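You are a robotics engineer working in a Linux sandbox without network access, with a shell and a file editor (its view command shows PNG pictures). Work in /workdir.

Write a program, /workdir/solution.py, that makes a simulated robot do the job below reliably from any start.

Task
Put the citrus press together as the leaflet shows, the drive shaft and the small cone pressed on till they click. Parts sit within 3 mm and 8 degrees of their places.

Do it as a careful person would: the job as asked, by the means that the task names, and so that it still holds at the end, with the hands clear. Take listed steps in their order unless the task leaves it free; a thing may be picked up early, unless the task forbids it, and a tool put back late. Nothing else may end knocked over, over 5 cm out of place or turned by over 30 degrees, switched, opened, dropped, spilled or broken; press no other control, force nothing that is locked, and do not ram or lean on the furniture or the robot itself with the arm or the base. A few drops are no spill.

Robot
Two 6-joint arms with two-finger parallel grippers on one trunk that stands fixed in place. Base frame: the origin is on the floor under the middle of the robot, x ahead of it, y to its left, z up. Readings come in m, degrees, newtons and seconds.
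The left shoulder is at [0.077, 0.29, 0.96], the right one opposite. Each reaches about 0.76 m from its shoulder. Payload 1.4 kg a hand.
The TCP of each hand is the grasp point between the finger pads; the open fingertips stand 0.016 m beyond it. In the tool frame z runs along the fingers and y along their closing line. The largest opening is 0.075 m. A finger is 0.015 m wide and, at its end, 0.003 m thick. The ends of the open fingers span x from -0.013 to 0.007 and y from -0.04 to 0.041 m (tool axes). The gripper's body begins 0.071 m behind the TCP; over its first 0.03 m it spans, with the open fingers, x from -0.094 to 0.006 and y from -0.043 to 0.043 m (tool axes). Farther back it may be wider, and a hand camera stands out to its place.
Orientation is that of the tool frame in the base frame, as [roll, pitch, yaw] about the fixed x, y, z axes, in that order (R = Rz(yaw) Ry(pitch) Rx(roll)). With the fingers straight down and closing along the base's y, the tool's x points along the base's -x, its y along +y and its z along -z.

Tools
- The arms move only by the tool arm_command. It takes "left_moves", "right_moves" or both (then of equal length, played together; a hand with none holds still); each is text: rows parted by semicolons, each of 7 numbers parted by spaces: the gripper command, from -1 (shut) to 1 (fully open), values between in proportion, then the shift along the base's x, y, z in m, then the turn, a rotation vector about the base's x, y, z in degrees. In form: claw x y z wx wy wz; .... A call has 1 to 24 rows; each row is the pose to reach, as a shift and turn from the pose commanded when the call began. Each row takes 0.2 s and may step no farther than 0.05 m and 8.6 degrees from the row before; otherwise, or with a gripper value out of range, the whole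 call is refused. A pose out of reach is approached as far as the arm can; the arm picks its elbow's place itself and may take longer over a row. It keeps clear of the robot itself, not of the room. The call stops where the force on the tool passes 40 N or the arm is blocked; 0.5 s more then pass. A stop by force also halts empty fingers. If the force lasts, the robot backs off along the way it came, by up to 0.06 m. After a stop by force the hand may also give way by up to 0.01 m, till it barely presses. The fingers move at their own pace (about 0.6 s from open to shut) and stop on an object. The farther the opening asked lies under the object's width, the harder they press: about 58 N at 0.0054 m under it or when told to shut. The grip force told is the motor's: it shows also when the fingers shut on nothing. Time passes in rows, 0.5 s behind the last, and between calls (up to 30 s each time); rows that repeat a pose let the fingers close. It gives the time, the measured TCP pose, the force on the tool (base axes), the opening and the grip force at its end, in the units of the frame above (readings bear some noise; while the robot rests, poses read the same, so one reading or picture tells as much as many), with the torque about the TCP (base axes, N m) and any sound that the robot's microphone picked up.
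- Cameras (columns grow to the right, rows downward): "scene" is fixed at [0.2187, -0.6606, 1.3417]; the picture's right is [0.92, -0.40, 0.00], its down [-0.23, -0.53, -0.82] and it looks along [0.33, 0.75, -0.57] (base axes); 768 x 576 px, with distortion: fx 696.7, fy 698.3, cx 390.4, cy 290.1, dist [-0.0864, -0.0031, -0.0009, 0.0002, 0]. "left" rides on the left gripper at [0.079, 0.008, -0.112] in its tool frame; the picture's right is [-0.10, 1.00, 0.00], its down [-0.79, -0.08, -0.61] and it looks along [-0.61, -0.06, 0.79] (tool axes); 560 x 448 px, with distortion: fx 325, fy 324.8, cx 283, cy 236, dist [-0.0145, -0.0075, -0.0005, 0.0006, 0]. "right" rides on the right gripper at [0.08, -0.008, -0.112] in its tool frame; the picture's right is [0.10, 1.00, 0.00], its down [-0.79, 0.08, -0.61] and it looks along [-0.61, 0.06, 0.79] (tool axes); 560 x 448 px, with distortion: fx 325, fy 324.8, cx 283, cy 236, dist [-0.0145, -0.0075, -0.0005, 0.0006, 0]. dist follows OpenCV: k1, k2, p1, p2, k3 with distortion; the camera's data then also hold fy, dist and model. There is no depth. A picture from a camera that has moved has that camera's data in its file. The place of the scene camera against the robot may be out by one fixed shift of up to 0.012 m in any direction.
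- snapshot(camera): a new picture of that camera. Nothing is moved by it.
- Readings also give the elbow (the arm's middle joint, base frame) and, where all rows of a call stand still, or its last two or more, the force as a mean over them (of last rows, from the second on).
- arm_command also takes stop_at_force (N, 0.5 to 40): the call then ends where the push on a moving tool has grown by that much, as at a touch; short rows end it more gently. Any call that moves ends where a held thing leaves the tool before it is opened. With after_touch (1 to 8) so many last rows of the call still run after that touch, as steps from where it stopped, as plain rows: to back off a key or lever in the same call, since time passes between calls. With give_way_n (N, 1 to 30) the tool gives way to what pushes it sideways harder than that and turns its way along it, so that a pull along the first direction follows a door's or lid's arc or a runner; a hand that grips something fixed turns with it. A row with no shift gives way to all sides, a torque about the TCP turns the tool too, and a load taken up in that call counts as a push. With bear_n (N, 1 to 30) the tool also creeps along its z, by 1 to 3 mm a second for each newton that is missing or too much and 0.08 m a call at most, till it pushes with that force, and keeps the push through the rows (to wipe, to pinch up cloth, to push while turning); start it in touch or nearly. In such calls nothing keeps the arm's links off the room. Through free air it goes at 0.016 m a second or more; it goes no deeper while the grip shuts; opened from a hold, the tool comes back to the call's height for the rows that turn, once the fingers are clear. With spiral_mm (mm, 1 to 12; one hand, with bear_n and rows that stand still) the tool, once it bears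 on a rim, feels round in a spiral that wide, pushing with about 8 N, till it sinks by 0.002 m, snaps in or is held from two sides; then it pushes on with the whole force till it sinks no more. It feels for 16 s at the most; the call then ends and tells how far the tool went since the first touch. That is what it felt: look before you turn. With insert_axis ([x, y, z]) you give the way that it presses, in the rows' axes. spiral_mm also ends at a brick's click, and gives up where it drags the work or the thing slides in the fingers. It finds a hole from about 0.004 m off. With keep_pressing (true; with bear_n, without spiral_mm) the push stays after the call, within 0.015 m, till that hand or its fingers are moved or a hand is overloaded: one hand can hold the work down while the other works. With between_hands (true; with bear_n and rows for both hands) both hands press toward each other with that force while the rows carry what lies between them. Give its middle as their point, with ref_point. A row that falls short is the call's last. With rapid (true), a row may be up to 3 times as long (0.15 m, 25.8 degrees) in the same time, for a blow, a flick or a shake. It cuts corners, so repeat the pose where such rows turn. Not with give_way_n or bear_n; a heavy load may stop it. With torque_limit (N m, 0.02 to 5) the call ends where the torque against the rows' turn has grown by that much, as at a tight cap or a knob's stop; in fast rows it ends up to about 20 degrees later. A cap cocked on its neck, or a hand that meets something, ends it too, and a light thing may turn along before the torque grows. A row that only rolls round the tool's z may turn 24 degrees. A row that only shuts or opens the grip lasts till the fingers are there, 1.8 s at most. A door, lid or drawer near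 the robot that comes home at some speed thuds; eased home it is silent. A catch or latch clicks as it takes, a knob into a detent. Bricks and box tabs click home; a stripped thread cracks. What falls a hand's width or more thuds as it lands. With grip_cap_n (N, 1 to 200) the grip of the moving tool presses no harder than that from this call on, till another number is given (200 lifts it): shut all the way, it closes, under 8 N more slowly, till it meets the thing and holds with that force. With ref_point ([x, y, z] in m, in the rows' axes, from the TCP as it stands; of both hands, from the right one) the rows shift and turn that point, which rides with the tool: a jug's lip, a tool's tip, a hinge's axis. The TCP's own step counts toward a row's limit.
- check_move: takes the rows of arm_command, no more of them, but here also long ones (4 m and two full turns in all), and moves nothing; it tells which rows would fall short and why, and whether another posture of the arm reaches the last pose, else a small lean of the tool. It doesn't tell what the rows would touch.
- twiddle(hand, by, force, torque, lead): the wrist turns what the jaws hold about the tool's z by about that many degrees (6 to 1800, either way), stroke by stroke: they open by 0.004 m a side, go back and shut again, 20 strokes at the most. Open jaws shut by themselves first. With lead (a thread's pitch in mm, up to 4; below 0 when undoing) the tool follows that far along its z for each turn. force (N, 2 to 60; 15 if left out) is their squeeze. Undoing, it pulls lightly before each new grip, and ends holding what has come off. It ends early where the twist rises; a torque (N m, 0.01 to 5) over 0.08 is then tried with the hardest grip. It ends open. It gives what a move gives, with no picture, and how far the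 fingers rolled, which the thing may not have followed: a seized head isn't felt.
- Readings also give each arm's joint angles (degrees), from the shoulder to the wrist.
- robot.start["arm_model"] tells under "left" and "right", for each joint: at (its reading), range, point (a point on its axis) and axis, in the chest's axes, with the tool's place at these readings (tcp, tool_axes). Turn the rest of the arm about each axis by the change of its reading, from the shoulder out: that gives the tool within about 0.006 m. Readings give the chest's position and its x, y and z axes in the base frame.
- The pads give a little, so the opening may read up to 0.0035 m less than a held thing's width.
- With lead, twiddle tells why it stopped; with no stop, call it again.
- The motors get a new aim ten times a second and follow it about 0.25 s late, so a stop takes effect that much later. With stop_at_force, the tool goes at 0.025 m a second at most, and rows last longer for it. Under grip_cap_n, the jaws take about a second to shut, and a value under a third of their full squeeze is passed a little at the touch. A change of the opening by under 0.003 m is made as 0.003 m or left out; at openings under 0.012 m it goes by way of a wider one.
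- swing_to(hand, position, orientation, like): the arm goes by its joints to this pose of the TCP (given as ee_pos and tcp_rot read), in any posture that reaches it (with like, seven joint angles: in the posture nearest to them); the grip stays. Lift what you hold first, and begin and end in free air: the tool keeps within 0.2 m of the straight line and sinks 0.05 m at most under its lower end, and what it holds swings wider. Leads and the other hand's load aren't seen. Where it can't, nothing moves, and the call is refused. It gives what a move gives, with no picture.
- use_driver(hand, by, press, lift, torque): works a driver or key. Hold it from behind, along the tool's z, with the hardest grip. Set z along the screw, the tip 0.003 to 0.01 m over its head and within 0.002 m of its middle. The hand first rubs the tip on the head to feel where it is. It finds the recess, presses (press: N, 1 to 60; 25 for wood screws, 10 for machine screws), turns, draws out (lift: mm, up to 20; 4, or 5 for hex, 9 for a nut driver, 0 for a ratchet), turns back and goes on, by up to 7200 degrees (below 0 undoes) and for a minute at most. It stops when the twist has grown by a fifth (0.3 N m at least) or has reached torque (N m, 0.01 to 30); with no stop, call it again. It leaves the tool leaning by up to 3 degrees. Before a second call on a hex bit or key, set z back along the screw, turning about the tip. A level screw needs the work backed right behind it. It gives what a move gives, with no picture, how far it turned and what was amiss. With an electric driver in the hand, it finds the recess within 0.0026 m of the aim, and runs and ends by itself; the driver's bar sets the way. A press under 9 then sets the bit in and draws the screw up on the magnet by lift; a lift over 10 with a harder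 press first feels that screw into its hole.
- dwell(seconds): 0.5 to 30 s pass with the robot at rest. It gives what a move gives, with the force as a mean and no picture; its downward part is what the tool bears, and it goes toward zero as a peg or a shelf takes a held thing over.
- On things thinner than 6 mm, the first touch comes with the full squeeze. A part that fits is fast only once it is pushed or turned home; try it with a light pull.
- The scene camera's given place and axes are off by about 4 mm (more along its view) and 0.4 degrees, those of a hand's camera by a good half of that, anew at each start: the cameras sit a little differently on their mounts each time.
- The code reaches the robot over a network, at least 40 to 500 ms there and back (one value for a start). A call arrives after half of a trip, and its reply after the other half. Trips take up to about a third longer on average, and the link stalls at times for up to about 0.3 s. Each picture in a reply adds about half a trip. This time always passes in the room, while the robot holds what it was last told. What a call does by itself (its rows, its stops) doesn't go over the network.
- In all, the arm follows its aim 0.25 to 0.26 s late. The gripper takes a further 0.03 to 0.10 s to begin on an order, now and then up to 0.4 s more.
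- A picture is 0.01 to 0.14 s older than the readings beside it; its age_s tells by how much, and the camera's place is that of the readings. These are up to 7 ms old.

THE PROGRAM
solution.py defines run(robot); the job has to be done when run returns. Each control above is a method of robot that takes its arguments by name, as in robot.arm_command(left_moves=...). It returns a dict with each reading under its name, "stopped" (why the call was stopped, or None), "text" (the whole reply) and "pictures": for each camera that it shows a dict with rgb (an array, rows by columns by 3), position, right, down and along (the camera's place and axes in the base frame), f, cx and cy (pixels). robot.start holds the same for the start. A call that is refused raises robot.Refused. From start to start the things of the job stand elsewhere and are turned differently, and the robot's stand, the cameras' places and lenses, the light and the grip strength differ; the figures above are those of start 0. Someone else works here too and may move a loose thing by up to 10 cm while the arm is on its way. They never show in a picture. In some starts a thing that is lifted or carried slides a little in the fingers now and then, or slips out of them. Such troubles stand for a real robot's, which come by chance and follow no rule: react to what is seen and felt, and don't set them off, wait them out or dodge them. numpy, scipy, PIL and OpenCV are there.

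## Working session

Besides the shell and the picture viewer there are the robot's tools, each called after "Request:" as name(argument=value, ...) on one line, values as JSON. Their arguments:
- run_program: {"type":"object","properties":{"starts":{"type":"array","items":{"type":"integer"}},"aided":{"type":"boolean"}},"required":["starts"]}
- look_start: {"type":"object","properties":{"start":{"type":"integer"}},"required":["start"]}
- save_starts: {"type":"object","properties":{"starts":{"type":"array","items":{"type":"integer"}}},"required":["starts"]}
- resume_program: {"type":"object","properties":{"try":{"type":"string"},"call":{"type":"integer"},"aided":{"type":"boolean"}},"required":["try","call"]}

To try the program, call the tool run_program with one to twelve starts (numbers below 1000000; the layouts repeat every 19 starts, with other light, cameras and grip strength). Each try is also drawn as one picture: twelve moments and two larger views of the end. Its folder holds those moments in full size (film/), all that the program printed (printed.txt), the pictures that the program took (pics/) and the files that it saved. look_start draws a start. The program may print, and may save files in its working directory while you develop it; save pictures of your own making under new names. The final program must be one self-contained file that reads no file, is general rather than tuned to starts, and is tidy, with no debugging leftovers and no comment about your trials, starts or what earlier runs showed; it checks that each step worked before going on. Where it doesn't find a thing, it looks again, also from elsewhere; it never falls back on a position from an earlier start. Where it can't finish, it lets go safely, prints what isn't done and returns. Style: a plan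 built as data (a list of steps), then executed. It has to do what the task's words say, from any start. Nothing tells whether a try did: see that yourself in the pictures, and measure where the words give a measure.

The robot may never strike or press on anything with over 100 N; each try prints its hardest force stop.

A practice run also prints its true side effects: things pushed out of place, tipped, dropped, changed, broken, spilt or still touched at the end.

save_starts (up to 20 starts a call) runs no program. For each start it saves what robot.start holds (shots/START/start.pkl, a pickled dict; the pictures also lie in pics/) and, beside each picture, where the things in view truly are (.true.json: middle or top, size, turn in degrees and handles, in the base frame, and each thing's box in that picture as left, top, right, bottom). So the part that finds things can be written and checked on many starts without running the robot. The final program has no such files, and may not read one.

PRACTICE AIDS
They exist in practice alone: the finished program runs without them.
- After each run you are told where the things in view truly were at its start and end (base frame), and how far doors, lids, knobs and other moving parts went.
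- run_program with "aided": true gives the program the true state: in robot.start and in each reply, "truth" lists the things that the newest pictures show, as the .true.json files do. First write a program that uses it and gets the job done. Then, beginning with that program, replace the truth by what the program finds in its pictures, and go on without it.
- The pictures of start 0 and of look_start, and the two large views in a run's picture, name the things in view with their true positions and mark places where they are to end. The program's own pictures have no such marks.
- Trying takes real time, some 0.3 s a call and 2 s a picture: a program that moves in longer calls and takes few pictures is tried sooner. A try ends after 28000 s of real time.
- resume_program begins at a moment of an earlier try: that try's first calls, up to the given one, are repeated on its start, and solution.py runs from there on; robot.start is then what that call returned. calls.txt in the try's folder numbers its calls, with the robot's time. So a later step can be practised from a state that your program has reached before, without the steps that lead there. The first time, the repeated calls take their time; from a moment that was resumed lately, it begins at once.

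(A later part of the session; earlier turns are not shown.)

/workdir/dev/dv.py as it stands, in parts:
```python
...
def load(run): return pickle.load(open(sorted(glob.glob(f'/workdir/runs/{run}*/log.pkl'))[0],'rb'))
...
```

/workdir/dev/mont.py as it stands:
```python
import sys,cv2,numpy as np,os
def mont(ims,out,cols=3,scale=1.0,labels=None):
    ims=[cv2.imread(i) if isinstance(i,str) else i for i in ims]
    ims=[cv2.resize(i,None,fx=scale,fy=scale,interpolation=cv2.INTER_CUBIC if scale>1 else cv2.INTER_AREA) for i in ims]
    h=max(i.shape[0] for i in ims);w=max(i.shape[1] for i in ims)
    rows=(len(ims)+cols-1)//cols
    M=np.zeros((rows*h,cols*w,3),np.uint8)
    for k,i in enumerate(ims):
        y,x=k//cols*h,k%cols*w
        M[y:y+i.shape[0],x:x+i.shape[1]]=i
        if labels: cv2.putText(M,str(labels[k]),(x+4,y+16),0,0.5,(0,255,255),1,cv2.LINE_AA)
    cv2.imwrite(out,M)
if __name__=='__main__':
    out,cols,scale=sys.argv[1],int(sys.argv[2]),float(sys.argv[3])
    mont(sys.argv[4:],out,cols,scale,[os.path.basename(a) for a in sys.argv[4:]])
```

```bash
cd /workdir && cat dev/src/70_job.py dev/hook.py dev/x2.py dev/x3.py dev/dv.py dev/sv.py dev/mv.py dev/build.sh; cat tmp/p1.py tmp/t1.py; ls runs
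```

```text
# ---------------------------------------------------------------- the job

def viewing_pose(target, distance, yaw, lean, slant):
    """The TCP pose from which the hand's camera sees the target at that distance and slant from the vertical."""
    sight = carry(turn(Z, yaw) @ turn(Y, -slant), -Z)
    return hand_pose(target - distance * sight, yaw, lean) @ pose((-0.079, 0, 0.112))


class Job:
    def __init__(self, robot):
        self.rig = Rig(robot)
        self.done = []

    def where(self, name, frame=None):
        return self.rig.belief.where(name, frame)

    def park(self, hand):
        goal = joints_for(hand, hand_pose((0.25, 0.45 * SIDE[hand], 0.97), 30 * SIDE[hand], 10))
        if np.abs(goal - self.rig.belief.joints[hand]).max() > 5:
            self.rig.travel(hand, goal)

    def take_stock(self, view):
        rig = self.rig
        seen = rig.track(view)
        for name in SHARPNESS:
            if name in SHAPES and not rig.belief.knows(name) and rig.search(view, name):
                seen[name] = 1.0
        for name in HEADINGS:
            if seen.get(name, 0) >= TRACKED:
                rig.vote(view, name)
        spots = [(self.where(name)[:2, 3], SHAPES[name].radius) for name in rig.belief.things() if name != 'yoghurt dome']
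        if spots:
            rig.bounds = (max(x + r for (x, y), r in spots) + 12 * MM,
                          min(y - r for (x, y), r in spots), max(y + r for (x, y), r in spots))

    def view_from(self, hand, target, distance, yaws, slants):
        """Takes the hand's camera to a free place from which it sees the target, and looks."""
        rig = self.rig
        space = rig.space(hand)
        best = None
        for yaw in yaws:
            for slant in slants:
                joints = rig.belief.reading_for(hand, viewing_pose(target, distance, yaw, slant - 20, slant))
                if joint_room(joints) > 6 and space.slack(joints, FULL_OPENING) > 25 * MM:
                    rig.travel(hand, joints)
                    return rig.look(hand)
        return best

    def survey(self):
        rig = self.rig
        for camera in ('scene', 'left', 'right'):
            self.take_stock(View(camera, rig.robot.start['pictures'][camera]))
        for hand in SIDE:
            self.park(hand)
        self.take_stock(rig.look('scene'))
        for hand in SIDE:
            target = self.where('base')[:3, 3] + 0.04 * Z
            yaws = -SIDE[hand] * np.array([65, 50, 35])
            view = self.view_from(hand, target, 0.3, yaws, (42, 35, 50))
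            if view:
                self.take_stock(view)
            self.park(hand)

    def seat(self, step, spin=0):
        return self.where('base') @ pose(step.seat * MM * Z, spin * DEG * Z)

    def sight(self, hand, name):
        view = self.rig.look(hand)
        seen = self.rig.track(view)
        if seen.get(name, 0) < TRACKED:
            self.rig.search(view, name) or self.rig.search(self.rig.look('scene'), name)
            raise Trouble(f'the {name} is not where it was')
        if name in HEADINGS:
            self.rig.vote(view, name)

    def pick(self, step, way):
        rig, hand, part = self.rig, way.hand, step.part
        grasp = grasp_pose(step, way.yaw, way.lean)
        start = self.where(part)

        def goal(height):
            T = self.where(part)
            return raised(T @ turn(Z, 0 if len(step.sides) < 8 else heading(start) - heading(T)) @ grasp, height)

        over = SHAPES[part].height - step.tip * MM
        self.park(OTHER[hand])
        rig.travel(hand, rig.belief.reading_for(hand, goal(over + 30 * MM)))
        rig.set_fingers(hand, open_width(step))
        self.sight(hand, part)
        for height, within in ((min(over, 30 * MM) + 6 * MM, (1, 4, 1.5)), (4 * MM, (0.8, 2.5, 1))):
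            rig.bring(hand, hand, goal(height), within, 3)
            self.sight(hand, part)
        rig.bring(hand, hand, goal(0), (0.7, 0.8, 0.8))
        rig.set_fingers(hand, 0, grip_cap_n=step.squeeze)
        if abs(rig.belief.opening[hand] - step.width * MM) > 5 * MM:
            raise Trouble(f'the fingers missed the {part}')
        rig.belief.attach(part, hand)
        rig.belief.loosen(part, variance(1.5, 0.7, 1, 2))
        rig.track(rig.look(hand))
        rig.slide(hand, raised(self.where(hand), 45 * MM))
        rig.belief.loosen(part, variance(0.7, 0.7, 1.5, 1))
        rig.track(rig.look(hand))

    def hover(self, step, way):
        rig, hand, part = self.rig, way.hand, step.part
        tcp = self.seat(step) @ grasp_pose(step, way.yaw + way.spin, way.lean)
        height = self.top() - self.seat(step)[2, 3] + HOVER
        spin = heading(inverse(self.seat(step)) @ tcp @ self.where(part, hand))
        if step.period:
            spin -= wrap(spin, step.period)
        rig.travel(hand, rig.belief.reading_for(hand, raised(self.seat(step, spin), height) @ self.where(hand, part)))
        rig.belief.loosen(part, variance(0.7, 0.7, 1.5, 1))
        rig.track(rig.look(hand))
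        return spin

    def top(self):
        return max(self.where(name)[2, 3] + SHAPES[name].height for name in ['base'] + self.done)

    def choose(self, step):
        rise = self.top() - self.seat(step)[2, 3] + HOVER
        return best_transfer(self.rig.belief, self.rig.bounds, step, self.where(step.part), self.seat(step), rise, step.period)


    def height(self, step):
        """How far the part is over its seat, in mm."""
        return self.where(step.part, 'base')[2, 3] / MM - step.seat

    def centre(self, step, hand, spin, height):
        """Brings the held part over its seat, by eye."""
        rig = self.rig
        for _ in range(4):
            rig.bring(hand, step.part, raised(self.seat(step, spin), height * MM), (0.4, 2, 0.7), 4)
            rig.track(rig.look(hand))
            if all(np.abs(rig.miss(step.part, raised(self.seat(step, spin), height * MM))) < (0.7, 3, 1.2)):
                return

    def lower(self, step, hand, spin, height):
        """Lowers the held part to a height over its seat. Gives False if something holds it up."""
        rig, lag = self.rig, 0.0
        while self.height(step) > height + 0.7:
            before = self.height(step)
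            drop = min(before - height + 1, 4 if before - height < 14 else 9)
            goal = raised(self.seat(step, spin), (before - drop) * MM)
            now = self.where(step.part)
            goal[:2, 3] += (now[:2, 3] - goal[:2, 3]) * (0.4 if lag < 7 else 1)
            rig.slide(hand, goal @ self.where(hand, step.part), 5 * MM)
            lag = max(0.0, lag + drop - (before - self.height(step)))
            if lag > 13:
                return False
        return True


# ---- development hook
import pickle as _pk, time as _time
np.set_printoptions(precision=2, suppress=True, linewidth=200)
LOG = []; VIEWS = []
_STD = ('t:', 'left_', 'right_', 'chest', 'left joints allow', 'right joints allow')
class Proxy:
    def __init__(s, r): s.r = r; s.start = r.start; s.Refused = r.Refused; LOG.append(('start', {}, r.start))
    def __getattr__(s, name):
        def call(**kw):
            out = getattr(s.r, name)(**kw); LOG.append((name, kw, out))
            if name != 'snapshot':
                extra = [l for l in out['text'].split('\n') if not l.startswith(_STD)]
                opt = {k: v for k, v in kw.items() if not k.endswith('_moves')}
                h = 'left' if 'left_moves' in kw else 'right'
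                if extra or opt: say(name, h, opt, 'F', out[h + '_wrist_force'], 'w', out[h + '_grip_width'], out[h + '_gripper_force'], extra)
            return out
        return call
def say(*a): print('#%d' % (len(LOG) - 1), *a, flush=True)
def short(n): return n.split()[-1][:3] + n[0]
_track = Rig.track
def _t(s, view, *a, **k):
    before = s.belief.copy(); seen = _track(s, view, *a, **k)
    VIEWS.append((len(LOG) - 1, view.camera, view.data, before, s.belief.copy()))
    say(' v%d' % (len(VIEWS) - 1), view.camera, ' '.join('%s %.2f(%.1f)' % (short(n), q, 1000 * np.linalg.norm(s.belief.where(n, view.lens)[:3, 3] - before.where(n, view.lens)[:3, 3])) for n, q in seen.items()))
    return seen
Rig.track = _t
_search = Rig.search
def _s(s, view, name):
    ok = _search(s, view, name); say('  search', view.camera, name, ok and s.belief.where(name)[:3, 3] * 1000); return ok
Rig.search = _s
def rel(job, a, b):
    o = offset(job.where(a, b)); return '%s in %s: %s %s' % (a, b, o[:3] * 1000, o[3:] / DEG)
def dump(): _pk.dump(LOG, open('log.pkl', 'wb')); _pk.dump([(i, c, d, x.__dict__, y.__dict__) for i, c, d, x, y in VIEWS], open('views.pkl', 'wb'))
def checkpoint(job, tag):
    r = job.rig; n = max(i for i, l in enumerate(LOG) if l[0] != 'snapshot')
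    _pk.dump((r.belief.__dict__, {k: v for k, v in r.__dict__.items() if k not in ('robot', 'belief')}, {k: v for k, v in job.__dict__.items() if k != 'rig'}), open('cp_%s.pkl' % tag, 'wb')); say('checkpoint', tag, 'call', n)
def restore(robot, path):
    job = Job.__new__(Job); r = job.rig = Rig.__new__(Rig); b, rd, jd = _pk.load(open(path, 'rb'))
    r.belief = Belief(); r.belief.__dict__ = b; r.__dict__.update(rd); r.robot = robot; job.__dict__.update(jd); return job
def peek(job, hand):
    rig = job.rig; o = OTHER[hand]; s = SIDE[hand]
    rig.travel(hand, joints_for(hand, hand_pose((0.38, 0.06 * s, 1.02), -65 * s, 75)))
    rig.travel(o, joints_for(o, hand_pose((0.36, -0.10 * s, 0.96), 75 * s, 70)))
    rig.look(o); rig.look('scene'); job.park(o)
def run(robot):
    job = Job(Proxy(robot)); rig = job.rig
    try:
        job.survey(); say(rig.bounds, heading(job.where('base')))
        for step in PLAN:
            way = job.choose(step); say('=====', step.part, way); hand = way.hand; part = step.part
            job.pick(step, way); say(rel(job, part, hand))
            if 'cone' in part: peek(job, hand)
            spin = job.hover(step, way); say(rel(job, part, hand), rel(job, part, 'base'))
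            for gate in step.gates:
                if job.height(step) > gate + 12 and gate < step.gates[0]: job.lower(step, hand, spin, gate + 6)
                job.centre(step, hand, spin, gate + 4); say('gate', gate, rel(job, part, 'base'))
                ok = job.lower(step, hand, spin, gate - 4); say(ok, rel(job, part, 'base'), rig.reading[hand + '_wrist_force'])
                if not ok:
                    rig.track(rig.look(hand)); say(rel(job, part, 'base'))
                    rig.stay(hand, 4, bear_n=5, insert_axis=[0, 0, -1], spiral_mm=4); say(rel(job, part, 'base'))
            ok = job.lower(step, hand, spin, -5); say('seat', job.height(step), rel(job, part, 'base'), rig.reading[hand + '_wrist_force'])
            rig.belief.loosen('base', variance(1, 0, 0, 0.5))
            rig.track(rig.look(hand)); say(rel(job, part, 'base'))
            if step.clicks:
                for n in (8, 13, 18, 24, 30):
                    rig.stay(hand, 8, bear_n=n, insert_axis=[0, 0, -1]); say(rel(job, part, 'base'))
                    if rig.reading.get('heard'): break
                rig.stay(hand, 3)
            rig.set_fingers(hand, open_width(step)); rig.belief.loosen('base', variance(1.5, 0, 0, 0.5))
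            rig.belief.put(part, 'base', pose(step.seat * MM * Z, spin * DEG * Z), variance(0.5, 3, 1.5, 3))
            job.done.append(part)
            rig.slide(hand, raised(job.where(hand), job.top() - job.where(hand)[2, 3] + 0.035))
            rig.track(rig.look(hand)); say('SEATED', rel(job, part, 'base'))
    finally:
        dump()
def lowest(job, hand):
    b = job.rig.belief; T = b.where(hand)
    return [round(float(carry(T @ pose(s * b.opening[hand] / 2 * Y), FINGERS[s].hulls[0].points)[:, 2].min() - TABLE) * 1000, 1) for s in FINGERS]
def run(robot):
    job = Job(Proxy(robot)); rig = job.rig; step = PLAN[1]; part = step.part; hand = 'right'
    try:
        job.survey()
        h0 = heading(job.where(part))
        for lean in (0, 22, 40):
            G = lambda h: raised(job.where(part) @ grasp_pose(step, 45 - heading(job.where(part)), lean), h * MM)
            rig.travel(hand, rig.belief.reading_for(hand, G(40))); rig.set_fingers(hand, 0.05); job.sight(hand, part)
            rig.bring(hand, hand, G(8), (1, 2, 1), 3); job.sight(hand, part); say(lowest(job, hand))
            for n in (3, 6, 1):
                rig.stay(hand, 10, bear_n=n, insert_axis=[0, 0, -1]); say(lowest(job, hand)); job.sight(hand, part); say(lean, n, lowest(job, hand))
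            if lean < 40:
                z = job.where(hand)[2, 3]; rig.slide(hand, raised(job.where(hand), 40 * MM)); say('rose', (job.where(hand)[2, 3] - z) * 1000)
        rig.bring(hand, hand, G(0), (0.7, 1, 1), 4)
        for w in (33, 29, 26, 23, 20):
            rig.set_fingers(hand, w * MM, grip_cap_n=200); rig.track(rig.look(hand))
        rig.set_fingers(hand, 0.045); rig.track(rig.look(hand))
        rig.set_fingers(hand, 0.0, grip_cap_n=3); rig.track(rig.look(hand))
        rig.slide(hand, raised(job.where(hand), 40 * MM)); rig.track(rig.look(hand))
    finally:
        dump()
import sys,time,pickle,glob,json; sys.path.insert(0,'/workdir/dev')
from sol import *
from mont import mont
np.set_printoptions(precision=4, suppress=True, linewidth=200)
TN={'citrus press base':'base','juice jug':'jug','pulp strainer':'strainer','pulp wiper':'wiper','clear dome':'yoghurt dome'}
def load(run): return pickle.load(open(sorted(glob.glob(f'/workdir/runs/{run}*/log.pkl'))[0],'rb'))
def truth_of(lst): return {TN.get(t['name'],t['name']):t for t in lst}
def shot(s):
    st=pickle.load(open(f'/workdir/shots/{s}/start.pkl','rb')); T={}
    for f in glob.glob(f'/workdir/shots/{s}/pics/*.true.json'):
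        d=json.load(open(f)); T.update(truth_of(d if isinstance(d,list) else d.get('things',d.get('truth',[]))))
    return st,T
def draw(v,b,names=None,around=None,size=500,zoom=None,flip=True):
    names=names or b.things()+([v.camera] if v.camera in SIDE else [])
    f=-1 if v.camera in SIDE and flip else 1; h,w=v.image.shape[:2]
    if around is None: k=(zoom or 1); dim=(int(w*k),int(h*k)); c=np.array([w-1,h-1])/2
    else:
        P=v.pixel(carry(b.where(around,v.lens),SHAPES[around].skin(0.005))); lo,hi=P.min(0),P.max(0); c=(lo+hi)/2; k=zoom or size/((hi-lo).max()*1.15+14); dim=(size,size)
    k*=f; M=np.array([[k,0,dim[0]/2-k*c[0]],[0,k,dim[1]/2-k*c[1]]])
    im=cv2.warpAffine(np.ascontiguousarray(v.data['rgb'][:,:,::-1]),M,dim,flags=cv2.INTER_CUBIC)
    for n in names:
        if n=='-': continue
        o=v.outline(b,n)
        if o is None: continue
        for p in o.pixels@M[:,:2].T+M[:,2]: cv2.circle(im,tuple(np.int32(p*16)),16 if abs(k)>1.6 else 8,(255,0,255) if n not in('seal ring','wiper') else (255,255,0),-1,cv2.LINE_AA,4)
    return im
ORDER=['base','strainer','large cone','wiper','seal ring','small cone','shaft holder','drive shaft','dust cover','jug','yoghurt dome']
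def frames(L,b):
    """yields views in order, following the readings in belief holder b[0]"""
    for i,(n,kw,o) in enumerate(L):
        if 'left_ee_pos' in o:
            for h in SIDE: b[0].follow(h,read_pose(o,h),o[h+'_grip_width'])
        for c,p in o.get('pictures',{}).items(): yield i,View(c,p),truth_of(o.get('truth',[]))
def short(n): return n.split()[-1][:3]+n[0]
def true_belief(s):
    st,T=shot(s); b=first_belief(st)
    for n,t in T.items():
        if n in SHAPES:
            P=pose([*t['centre'][:2],TABLE+(0.005 if n=='drive shaft' else 0)],Z*t['yaw']*DEG)
            b.put(n,None,P@pose(-0.005*X) if n=='jug' else P,LYING_LOOSE)
    c=[(b.where(n)[:2,3],SHAPES[n].radius) for n in b.things() if n!='yoghurt dome']
    return b,(max(p[0]+r for p,r in c)+0.012,min(p[1]-r for p,r in c),max(p[1]+r for p,r in c))
def views(run):
    V=pickle.load(open(sorted(glob.glob(f'/workdir/runs/{run}*/views.pkl'))[0],'rb')); out=[]
    for i,c,d,x,y in V:
        a,b=Belief(),Belief(); a.__dict__,b.__dict__=x,y; out.append((i,c,d,a,b))
    return out
"""sv.py run around|- cols size view... : overlays of logged views (prefix b = belief before, r = raw)"""
from dv import *
run,around,cols,size=sys.argv[1:5]; V=views(run); ims=[]; lab=[]
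for a in sys.argv[5:]:
    i,c,d,x,y=V[int(a.lstrip('br'))]; b=x if a[0]=='b' else y
    ims.append(draw(View(c,d),b,['-'] if a[0]=='r' else None,around=None if around=='-' else around,size=int(size),zoom=float(size)/560 if around=='-' else None)); lab.append('v%s #%d'%(a,i))
mont(ims,'/workdir/tmp/a.png',int(cols),1,lab)
"""mv.py run from to: commanded vs achieved moves"""
from dv import *
np.set_printoptions(precision=1, suppress=True, linewidth=200, formatter={'float':lambda x:'%5.1f'%x})
L=load(sys.argv[1]); last=L[0][2]
for i,(n,kw,o) in enumerate(L):
    if n!='arm_command': continue
    h='left' if 'left_moves' in kw else 'right'
    if int(sys.argv[2])<=i<=int(sys.argv[3]):
        r=np.array(kw[h+'_moves'].split(';')[-1].split(),float); A,B=read_pose(last,h),read_pose(o,h)
        Rz=turn(Z,-bearing(h,A[:3,3]))[:3,:3]; qa,qb=joints_for(h,A),joints_for(h,B)
        qc=joints_for(h,pose(A[:3,3]+r[1:4],r[4:]*DEG)@pose(rotvec=rotvec(A)))
        print(i,h[0],'cmd',Rz@r[1:4]*1000,'got',Rz@(B[:3,3]-A[:3,3])*1000,'dq cmd',(qc-qa)*10,'got',(qb-qa)*10,'F',Rz@o[h+'_wrist_force'],o.get('heard',''))
    last=o
#!/bin/bash
# build.sh [extra files]: solution.py = sources + extras; dev/sol.py = sources only (for offline tests)
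cd /workdir; cat dev/src/*.py > dev/sol.py; cat dev/src/*.py "$@" > solution.py
import sys; sys.path.insert(0,'dev')
from dv import *
for s in map(int,sys.argv[1:]):
    b,bounds=true_belief(s); out=[]; t0=time.time()
    for st in PLAN:
        goal=b.where('base')@pose(st.seat*MM*Z)
        t=best_transfer(b,bounds,st,b.where(st.part),goal,st.gates[0]*MM+HOVER+(15*MM if st.part=='wiper' else 0),st.period)
        out.append('%s:'%short(st.part)+('%s%d/%d>%d %.1f'%(t.hand[0],wrap(t.yaw+heading(b.where(st.part))),t.lean,wrap(t.yaw+t.spin+heading(goal)),t.cost) if t else 'NONE'))
        b.put(st.part,'base',pose(st.seat*MM*Z),LYING_LOOSE)
    print(s,'%.0fs'%(time.time()-t0),' '.join(out),flush=True)
import sys; sys.path.insert(0,'dev')
from dv import *
ORDER=['base','strainer','large cone','wiper','seal ring','small cone','shaft holder','drive shaft','dust cover','jug','yoghurt dome']
ims=[]
for s in map(int,sys.argv[1:]):
    st,T=shot(s); b=first_belief(st); v=View('scene',st['pictures']['scene']); t0=time.time(); out=[]
    for n in ORDER:
        if n=='drive shaft':
            if not b.knows('shaft holder'): continue
            f,q=v.try_at(b,n,'shaft holder',pose(5*MM*Z),variance(.7,.3,.7,8))
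        else: f,q=v.find(b,n)
        if q:
            e=(f.where(n)[:2,3]-T[n]['centre'][:2])*1000 if n in T else np.zeros(2)
            dy=' %d'%wrap(heading(f.where(n))-T[n]['yaw'],HEADINGS[n][0]) if n in HEADINGS and n in T else ''
            out.append('%s %.2f(%d%s)'%(n.split()[-1][:3]+n[0],q,np.hypot(*e),dy))
            if q>0.25: b=f
        else: out.append(n[:4]+' -')
    print(s,'%.0fs'%(time.time()-t0),' '.join(out)); ims.append(draw(v,b))
mont(ims[:6],'tmp/a.png',3,0.8)
002_start17
003_start2
004_start12
005_start10
006_start2
007_start7
008_start2
```

```bash
cd /workdir && python dev/sv.py 008 - 2 800 15 b16 b17 r17; tail -30 runs/008_start2/printed.txt | cut -c1-260; ls runs/008_start2
```

```text
#30  v12 right rins 0.78(1.2) basb 0.93(1.2) cons 0.92(1.2) hols 1.08(1.2) shad 0.86(1.3) jugj 0.99(1.2) wipw 1.32(1.2)
#30 [7.4, 7.4]
#31 arm_command right {'bear_n': 3, 'insert_axis': [0, 0, -1]} F [-0.9, -0.8, 4.7] w 0.0499 0.0 []
#31 [0.9, 1.0]
#32  v13 right rins 0.73(0.7) basb 0.88(0.7) cons 0.95(0.7) hols 1.12(0.8) shad 0.79(0.8) jugj 1.10(0.8) wipw 1.35(0.8)
#32 22 3 [1.6, 1.7]
#33 arm_command right {'bear_n': 6, 'insert_axis': [0, 0, -1]} F [-2.0, -2.1, 9.1] w 0.0499 0.1 []
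#33 [1.3, 1.4]
#34  v14 right rins 0.76(0.4) basb 0.92(0.3) cons 0.96(0.4) hols 1.14(0.3) shad 0.82(0.4) jugj 1.11(0.4) wipw 1.38(0.4)
#34 22 6 [1.7, 1.8]
#35 arm_command right {'bear_n': 1, 'insert_axis': [0, 0, -1]} F [-1.9, -1.2, 4.8] w 0.0499 0.1 []
#35 [2.0, 2.1]
#36  v15 right rins 0.74(0.2) basb 0.94(0.2) cons 0.94(0.2) hols 1.12(0.3) shad 0.84(0.3) jugj 1.09(0.3) wipw 1.37(0.3)
#36 22 1 [1.8, 1.9]
#37 rose 29.00354004565542
#40  v16 right basb 1.01(1.6) rins 0.87(1.2) wipw 1.00(2.0) hols 1.06(2.4) cons 0.95(1.7) jugj 0.73(2.4) shad 1.13(2.4) domy 0.81(3.2)
#44  v17 right basb 1.02(0.8) cons 1.00(0.6) jugj 0.76(1.0) hols 0.83(0.5) shad 1.25(0.5) wipw 1.39(0.7) conl 0.50(0.7) domy 0.79(1.2)
#44   search right seal ring False
#45   search scene seal ring False
Traceback (most recent call last):
  File "solution.py", line 1298, in run
    rig.bring(hand, hand, G(8), (1, 2, 1), 3); job.sight(hand, part); say(lowest(job, hand))
                                               ~~~~~~~~~^^^^^^^^^^^^
  File "solution.py", line 1167, in sight
    raise Trouble(f'the {name} is not where it was')
<run_path>.Trouble: the seal ring is not where it was
calls.txt
film
film.png
log.pkl
pics
printed.txt
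solution.py
views.pkl
```

View /workdir/tmp/a.png

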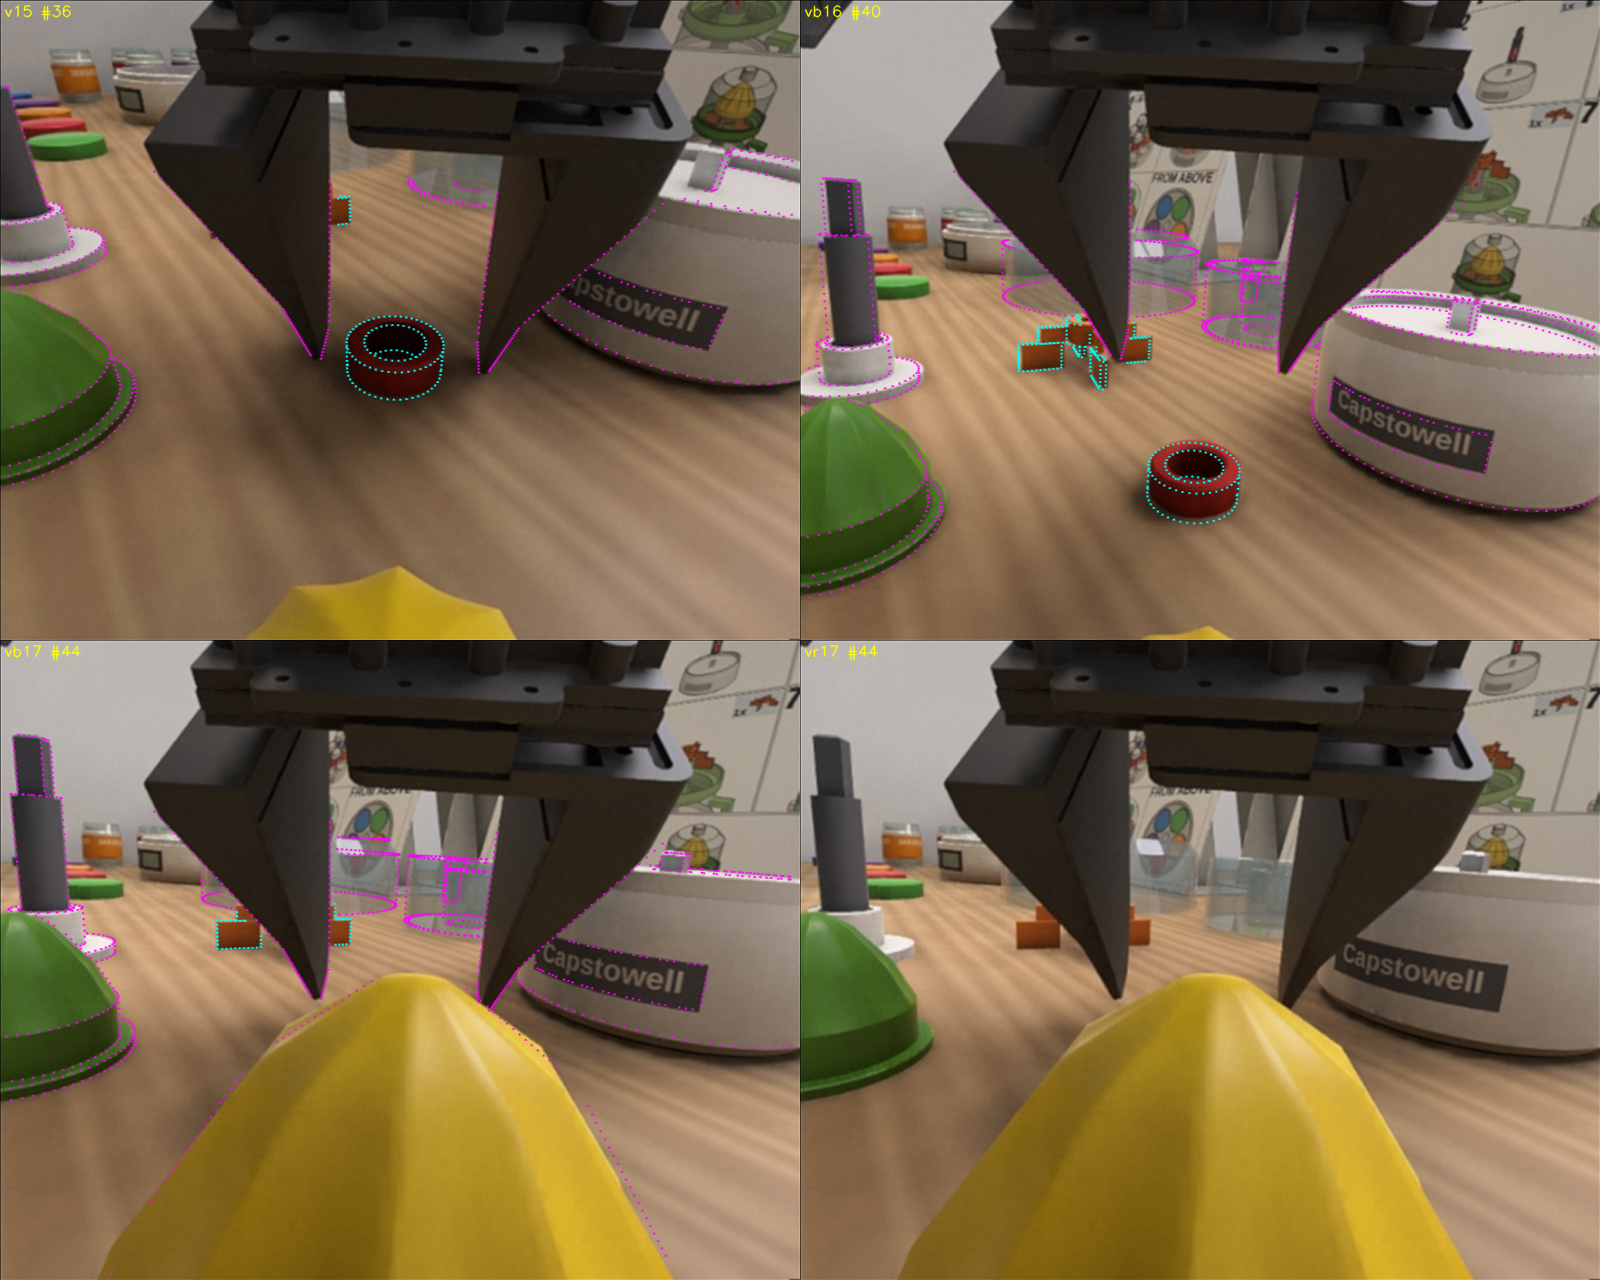

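View /workdir/start0/pics/000_scene.png

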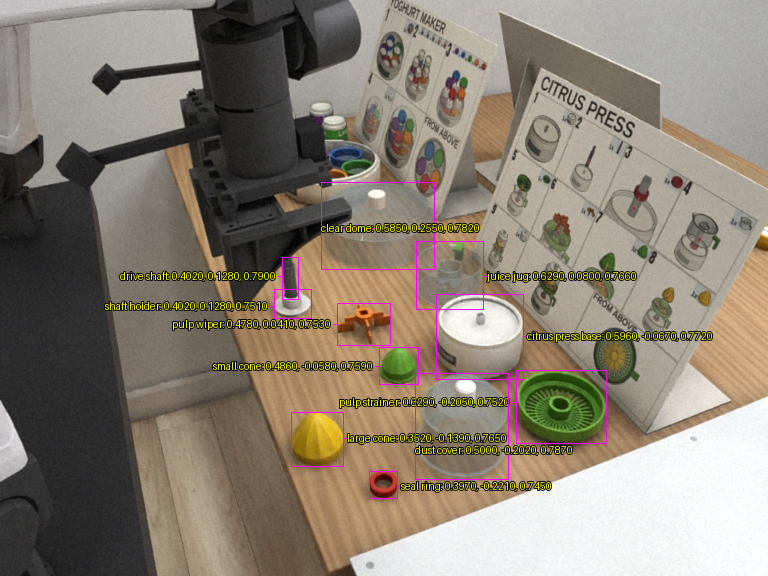

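```bash
cd /workdir
ls runs/007_start7 runs/007_start7/film; tail -25 runs/007_start7/printed.txt | cut -c1-250
```

```text
runs/007_start7:
calls.txt
film
film.png
log.pkl
pics
printed.txt
solution.py
views.pkl

runs/007_start7/film:
00_0s.png
01_17s.png
02_36s.png
03_48s.png
04_61s.png
05_73s.png
06_80s.png
07_91s.png
08_104s.png
09_122s.png
10_137s.png
11_145s.png
#56 drive shaft in base: [-0.5   1.12 50.26] [ 0.17 -0.03 90.13]
#57 arm_command right {'bear_n': 8, 'insert_axis': [0, 0, -1]} F [-2.4, -1.1, 9.2] w 0.0166 57.5 []
#57 drive shaft in base: [-0.55  1.02 50.06] [ 0.17 -0.03 90.19]
#58 arm_command right {'bear_n': 13, 'insert_axis': [0, 0, -1]} F [-1.7, -1.4, 13.1] w 0.0166 58.4 []
#58 drive shaft in base: [-0.24  1.03 49.27] [ 0.27 -0.09 90.12]
#59 arm_command right {'bear_n': 18, 'insert_axis': [0, 0, -1]} F [-2.6, -2.5, 17.2] w 0.0166 58.1 ['heard: snap']
#59 drive shaft in base: [-0.27  1.03 47.77] [ 0.27 -0.09 90.1 ]
#63  v17 right basb 1.12(2.1) strs 1.11(2.0) shad 1.06(1.9) jugj 0.42(2.5) domy 1.04(1.9) wipw 1.38(1.7)
#63 SEATED drive shaft in base: [-0.11  0.29 49.88] [ 0.14 -0.   90.34]
#63 ===== seal ring Transfer(cost=np.float64(4.474850580436324), hand='left', yaw=216, lean=43, spin=192)
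#70  v18 left cons 0.91(7.8) covd 0.76(5.9) rins 0.79(8.3) conl 0.84(8.0)
#74  v19 left cons 0.93(1.1) covd 0.67(1.2) rins 0.73(1.1) conl 0.83(1.2)
#78  v20 left conl 0.87(1.5) covd 0.66(1.4) rins 0.64(1.4) cons 0.64(1.2)
#84 arm_command left {'grip_cap_n': 12} F [1.3, -0.7, 2.5] w 0.0209 8.6 []
Traceback (most recent call last):
  File "solution.py", line 1292, in run
    job.pick(step, way); say(rel(job, part, hand))
    ~~~~~~~~^^^^^^^^^^^
  File "solution.py", line 1191, in pick
    raise Trouble(f'the fingers missed the {part}')
<run_path>.Trouble: the fingers missed the seal ring
```

View /workdir/runs/007_start7/film.png

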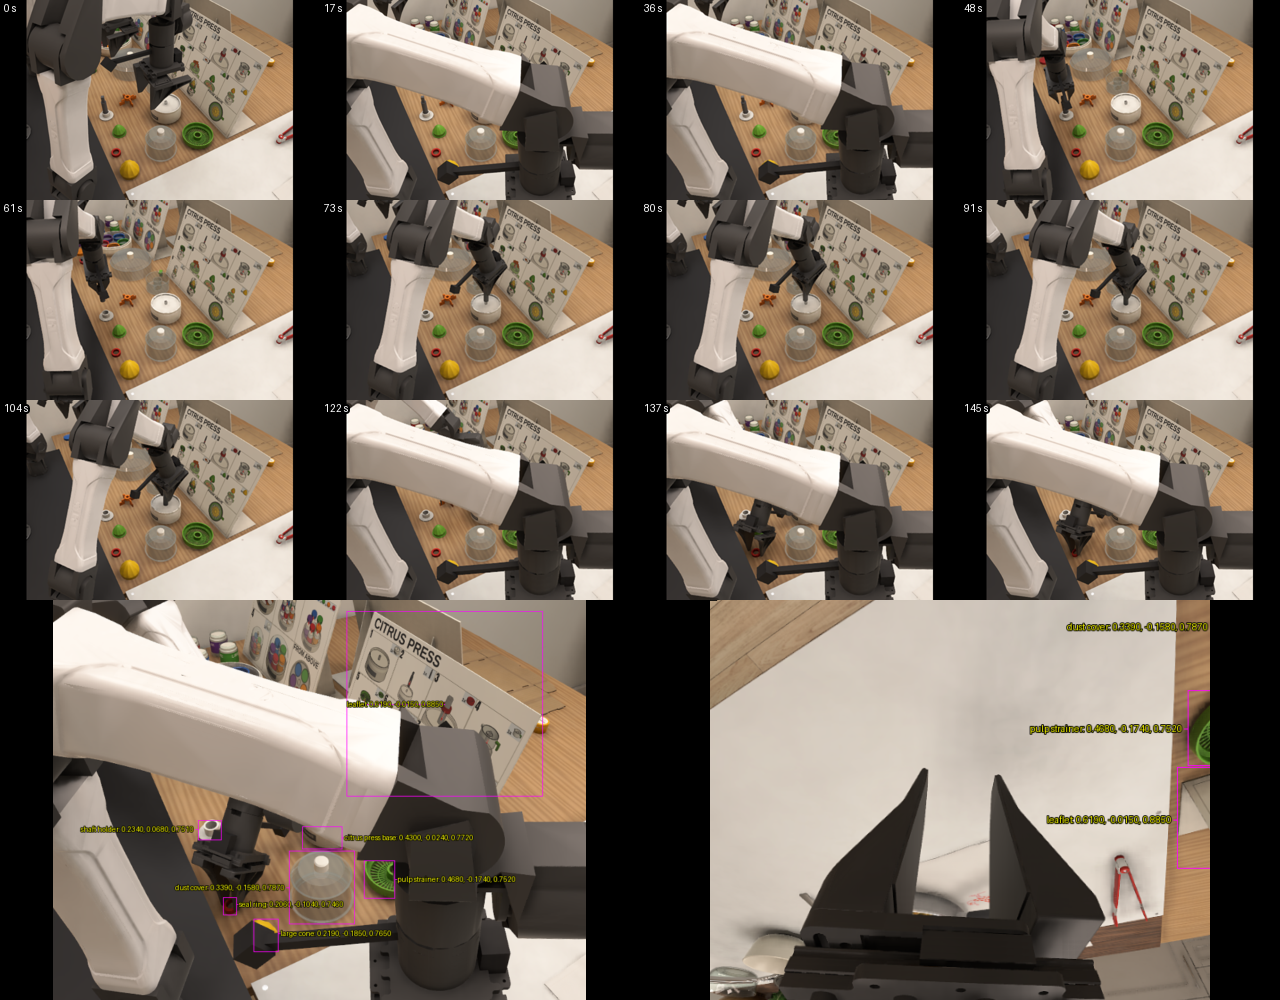

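```bash
cd /workdir && python dev/mv.py 007 20 64 | cut -c1-200; python - <<'E'
import sys; sys.path.insert(0,'dev')
from dv import *
L=load('007')
for i in (59,60,61,62): print(i, L[i][1] if len(str(L[i][1]))<300 else '', '\n', L[i][2]['text'][:1500] if i in (59,61) else '')
E
```

```text
20 r cmd [  0.3   0.6  -4.5] got [  0.1   0.5  -5.3] dq cmd [  0.5   5.8   3.7 -10.5  -1.1  -0.8] got [  0.9   8.2   0.8  -7.2   0.8   0.7] F [  0.2  -0.0   0.2] 
21 r cmd [  0.0   0.0   0.0] got [ -0.1  -0.3  -0.1] dq cmd [  0.0   0.0   0.0   0.0   0.0   0.0] got [ -0.7   0.1   0.1  -0.0  -0.9   0.2] F [ -0.5  -1.2   0.9] 
23 r cmd [ -0.6   0.0  44.9] got [ -3.1  -0.1  39.1] dq cmd [  0.0 -53.8 -36.1  89.9   0.0   0.0] got [ -0.2 -49.1 -29.6  83.9   0.1  -0.7] F [ -0.0  -1.0  -2.3] 
25 r cmd [ -0.6   0.0  34.0] got [  1.2  -0.5  34.3] dq cmd [  0.0 -33.2 -36.9  70.1   0.0   0.0] got [ -0.8 -30.6 -41.2  71.0  -1.0  -1.6] F [ -0.1  -1.8  -1.3] 
26 r cmd [ -2.3 -221.0   0.4] got [ -1.6 -218.6   4.6] dq cmd [-259.2 110.8 -170.3  67.2 156.5 375.3] got [-255.8 101.6 -164.0  63.5 157.2 373.6] F [ -1.3   2.5  -1.3] 
27 r cmd [  0.6  -2.4  -4.2] got [  0.2  -2.6  -4.6] dq cmd [ -3.4   9.2  -6.4   3.6  -0.7   1.7] got [ -2.6   9.7  -6.5   4.4   2.3   1.9] F [ -1.0   0.5   0.0] 
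29 r cmd [ -4.7  -4.9 -12.6] got [ -3.3  -4.8 -10.9] dq cmd [ -8.4   0.9  27.6 -25.7  -7.5  -3.7] got [ -7.4   1.5  23.1 -23.3  -4.5  -1.0] F [ -0.3   0.9   0.9] 
30 r cmd [ -1.4  -0.1  -1.7] got [ -1.7  -0.4  -3.0] dq cmd [ -1.0  -0.5   4.4  -2.4  -3.0  -2.7] got [ -1.7  -0.0   6.7  -4.8  -3.3  -0.2] F [  0.3   0.2   0.3] 
32 r cmd [  0.2   0.8   1.1] got [ -0.1   0.2   0.1] dq cmd [  1.5  -0.7  -1.4   1.5   0.7  -2.5] got [  0.2   0.6  -1.4   1.6  -1.0  -3.3] F [ -1.2   0.6  -0.6] 
33 r cmd [  0.3   0.7   1.0] got [  0.0   1.0   0.4] dq cmd [  1.4  -1.3   0.0  -0.1   1.7   0.8] got [  1.3  -0.3  -0.6   0.8   0.1   0.2] F [ -0.7   0.7  -1.9] 
34 r cmd [  0.3   0.5   0.6] got [ -0.1  -0.6   0.5] dq cmd [  1.1  -1.0   0.6  -1.0   1.6   0.5] got [ -0.4  -0.2  -0.9   1.5   0.8  -0.3] F [ -1.1  -0.0  -0.5] 
35 r cmd [  0.3   0.8   0.1] got [  0.9   1.1  -0.9] dq cmd [  1.2  -0.8   1.5  -2.5   0.8   0.9] got [  2.1  -0.4   3.7  -6.9   2.0   0.3] F [  2.2  -0.6  -0.1] 
37 r cmd [ -0.5   1.2   1.2] got [ -0.8   0.1   1.1] dq cmd [  1.1  -0.7  -2.2   4.5  -1.0   1.1] got [  0.3   0.3  -4.0   7.2   0.3  -0.0] F [ -2.1  -0.7  -0.6] 
38 r cmd [  0.3   1.1   0.1] got [ -0.2   1.4   0.0] dq cmd [  0.8  -1.0   1.8  -2.7  -1.3   1.1] got [  1.5  -0.6   1.0  -0.6  -0.3   1.3] F [ -0.6  -0.3  -0.8] 
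39 r cmd [  0.5  -0.3   0.1] got [  0.1  -0.2   0.0] dq cmd [ -0.7  -0.4   0.8  -2.1  -1.0  -0.2] got [ -0.3   0.2  -0.3   0.1  -0.1  -0.3] F [ -1.2  -0.5   0.0] 
40 r cmd [  0.4  -0.3   0.1] got [  0.9  -0.0   0.1] dq cmd [ -0.7  -0.6   1.1  -2.1  -0.9   0.0] got [ -1.1  -2.1   4.2  -6.8  -3.0  -0.0] F [  1.9   1.1  -0.1] 
42 r cmd [ -0.4  -1.1   0.2] got [ -0.5  -0.3   1.2] dq cmd [ -0.6   1.5  -3.5   5.0   2.1   0.5] got [ -0.2   1.0  -5.3   7.9   0.5   0.5] F [ -1.1   0.7  -0.3] 
43 r cmd [  0.1  -0.9  -1.0] got [  0.5  -0.9   0.2] dq cmd [ -0.6   0.5   1.8  -2.9   1.6   0.1] got [ -1.0   0.1  -0.3  -0.8   0.0  -1.1] F [ -0.0  -0.2  -0.2] 
44 r cmd [ -0.4  -0.7  -1.2] got [  0.0  -0.8  -0.3] dq cmd [ -0.4   0.5   2.1  -2.1   1.6   1.2] got [  0.9   0.4   0.2  -0.2   6.0   3.5] F [ -0.0  -0.9  -0.4] 
45 r cmd [ -0.4   0.6  -0.9] got [ -0.7   0.6  -1.6] dq cmd [ -0.6   0.0   2.0  -1.9  -4.4  -2.4] got [ -1.0  -0.3   4.2  -4.2  -5.7  -2.7] F [ -3.2   0.4  -1.1] 
47 r cmd [  0.2  -0.2  -4.0] got [  1.5   0.2  -1.1] dq cmd [  0.4   4.4   2.2  -5.4   2.3   1.7] got [  0.1   1.2   1.5  -6.3  -0.6  -0.6] F [ -0.9  -1.0   0.4] 
48 r cmd [ -0.6  -0.3  -4.0] got [ -1.3  -0.9  -4.8] dq cmd [  0.4   5.6  -0.5  -0.2   2.9   2.4] got [ -0.1   4.5   3.3  -3.1   3.2   2.5] F [  0.1  -0.5   0.9] 
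49 r cmd [  0.1   0.1  -2.6] got [  0.5   0.4  -2.9] dq cmd [ -0.0   2.4   2.4  -4.7  -0.5  -0.6] got [  0.5   3.4   1.5  -4.8   0.2   0.4] F [  2.2   0.4   0.9] 
50 r cmd [ -0.2   0.0  -4.0] got [  0.1  -0.2  -3.3] dq cmd [ -0.1   3.0   4.8  -7.7  -0.6  -1.0] got [ -0.1   3.9   1.3  -3.9   0.5   0.2] F [ -0.7  -0.1   0.6] 
51 r cmd [ -0.2   0.1  -4.0] got [  0.1   0.3  -4.2] dq cmd [ -0.2   1.9   6.9 -10.1  -1.1  -1.2] got [  0.4   2.0   7.5 -11.7   0.1  -0.1] F [  0.9  -0.1   1.3] 
52 r cmd [ -0.2   0.1  -4.0] got [  0.2  -0.1  -1.1] dq cmd [ -0.2   3.8   3.3  -6.1  -1.2  -1.2] got [ -0.3   0.2   2.7  -4.3  -0.6  -0.6] F [  0.4   0.2   1.5] 
53 r cmd [ -0.2   0.0  -4.0] got [  0.1  -0.1  -0.4] dq cmd [ -0.1   4.8   1.4  -3.8  -0.5  -0.6] got [ -0.4   0.3   0.6  -1.5  -1.7  -4.0] F [  0.4   0.1   2.8] 
54 r cmd [ -0.3  -0.0  -4.0] got [  0.2  -0.4  -0.5] dq cmd [  0.1   4.9   1.0  -3.0   1.2   3.6] got [ -0.3   1.0  -0.4  -0.2   1.1   2.5] F [  0.3   0.5   5.8] 
55 r cmd [  0.2  -0.0  -4.0] got [  0.1   0.6  -0.5] dq cmd [ -0.1   5.9  -0.5  -2.8   0.1   0.9] got [  0.7   1.3  -1.3   1.1   0.2   1.7] F [ -2.9  -0.3   6.4] 
57 r cmd [  0.0   0.0   0.0] got [ -0.1   0.4  -0.2] dq cmd [  0.0   0.0   0.0   0.0   0.0   0.0] got [  0.5   0.0   0.4  -0.6  -0.2  -0.5] F [ -2.6   0.6   9.2] 
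58 r cmd [  0.0   0.0   0.0] got [ -0.2  -0.5  -0.8] dq cmd [  0.0  -0.0   0.0  -0.0   0.0   0.0] got [ -0.4  -0.4   2.9  -3.3   0.7   0.4] F [ -2.2  -0.1  13.1] 
59 r cmd [  0.0   0.0   0.0] got [  0.0   0.2  -1.5] dq cmd [  0.0  -0.0   0.0  -0.0   0.0   0.0] got [  0.3   1.4   1.3  -2.7   0.1   0.3] F [ -3.6  -0.4  17.2] snap
60 r cmd [  0.0   0.0   0.0] got [  0.1  -0.1   0.0] dq cmd [  0.0  -0.0   0.0  -0.0   0.0   0.0] got [ -0.1   0.2  -0.3   0.1  -0.0  -0.1] F [ -3.1   0.8  16.4] 
61 r cmd [  0.0   0.0   0.0] got [ -0.9   0.2   1.4] dq cmd [  0.0  -0.0   0.0  -0.0   0.0  -0.0] got [  0.2  -3.1   1.6   1.3  -0.3  -0.8] F [ -1.3   1.4  -0.6] 
62 r cmd [ -1.2  -0.0  80.5] got [ -3.0  -0.4  36.4] dq cmd [  0.0 -50.3 -109.9 160.3   0.0   0.0] got [ -0.7 -19.9 -59.1  95.6  -0.1   2.3] F [  0.4   1.1  -0.6] 
64 r cmd [ -1.5  -0.0  98.8] got [ -0.8  -0.7  98.2] dq cmd [ -0.0 -22.8 -190.7 213.5  -0.0  -0.0] got [ -1.0 -21.3 -191.7 212.7  -0.7  -1.9] F [ -0.7   0.4  -0.8] 
59  
 t: 100.5
left_ee_pos: [0.2534, 0.4487, 0.9699]
left_tcp_rot: [-180.0, 10.1, -150.2]
left_wrist_force: [-0.2, -0.4, 0.7]
left_mean force: [-0.08, 0.14, -0.07]
left_ft_torque: [0.02, 0.0, -0.01]
left_grip_width: 0.0751
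left_gripper_force: 0.2
left_joint angles: [-37.2, -5.9, 0.0, 111.5, 64.3, 88.7, -7.3]
left_elbow: [0.0539, 0.2959, 1.223]
right_ee_pos: [0.4263, -0.0155, 0.8376]
right_tcp_rot: [177.9, 24.7, -167.9]
right_wrist_force: [-2.6, -2.5, 17.2]
right_mean force: [-3.16, -1.72, 16.73]
right_ft_torque: [-0.29, 0.44, -0.06]
right_grip_width: 0.0166
right_gripper_force: 58.1
right_joint angles: [38.8, 35.6, 0.0, 91.4, 29.7, 98.9, 24.4]
right_elbow: [0.1951, -0.1909, 1.1752]
right joints allow a turn about the tool's z of: [90.0, -150.0]
chest position: [-0.0004, 0.0001, 0.9601]
chest axes: [[1.0, 0.0, 0.0003], [0.0, 1.0, 0.0], [-0.0003, 0.0, 1.0]]
heard: snap
60 {'right_moves': '-1.00000 0.00000 0.00000 0.00000 0.00000 -0.00000 0.00000; -1.00000 0.00000 0.00000 0.00000 0.00000 -0.00000 0.00000; -1.00000 0.00000 0.00000 0.00000 0.00000 -0.00000 0.00000'} 
 
61 {'right_moves': '-0.12000 0.00000 0.00000 0.00000 0.00000 -0.00000 0.00000; -0.12000 0.00000 0.00000 0.00000 0.00000 -0.00000 0.00000; -0.12000 0.00000 0.00000 0.00000 0.00000 -0.00000 0.00000; -0.12000 0.00000 0.00000 0.00000 0.00000 -0.00000 0.00000'} 
 t: 103.8
left_ee_pos: [0.2534, 0.4487, 0.9699]
left_tcp_rot: [-180.0, 10.1, -150.2]
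left_wrist_force: [-0.1, 0.8, 0.3]
left_mean force: [0.05, 0.09, -0.25]
left_ft_torque: [-0.05, -0.01, -0.01]
left_grip_width: 0.0751
left_gripper_force: 0.1
left_joint angles: [-37.2, -5.9, 0.0, 111.5, 64.3, 88.7, -7.3]
left_elbow: [0.0539, 0.2959, 1.223]
right_ee_pos: [0.4256, -0.0159, 0.839]
right_tcp_rot: [177.9, 24.7, -167.8]
right_wrist_force: [-1.9, 0.3, -0.6]
right_mean force: [0.02, 0.14, 0.58]
right_ft_torque: [0.0, 0.0, 0.02]
right_grip_width: 0.0326
right_gripper_force: 0.0
right_joint angles: [38.8, 35.3, 0.0, 91.5, 29.9, 98.8, 24.3]
right_elbow: [0.195, -0.192, 1.1749]
right joints allow a turn about the tool's z of: [90.0, -150.0]
chest position: [-0.0001, 0.0001, 0.9601]
chest axes: [[1.0, 0.0, 0.0], [0.0, 1.0, 0.0], [0.0, 0.0, 1.0]]
62  
 
```

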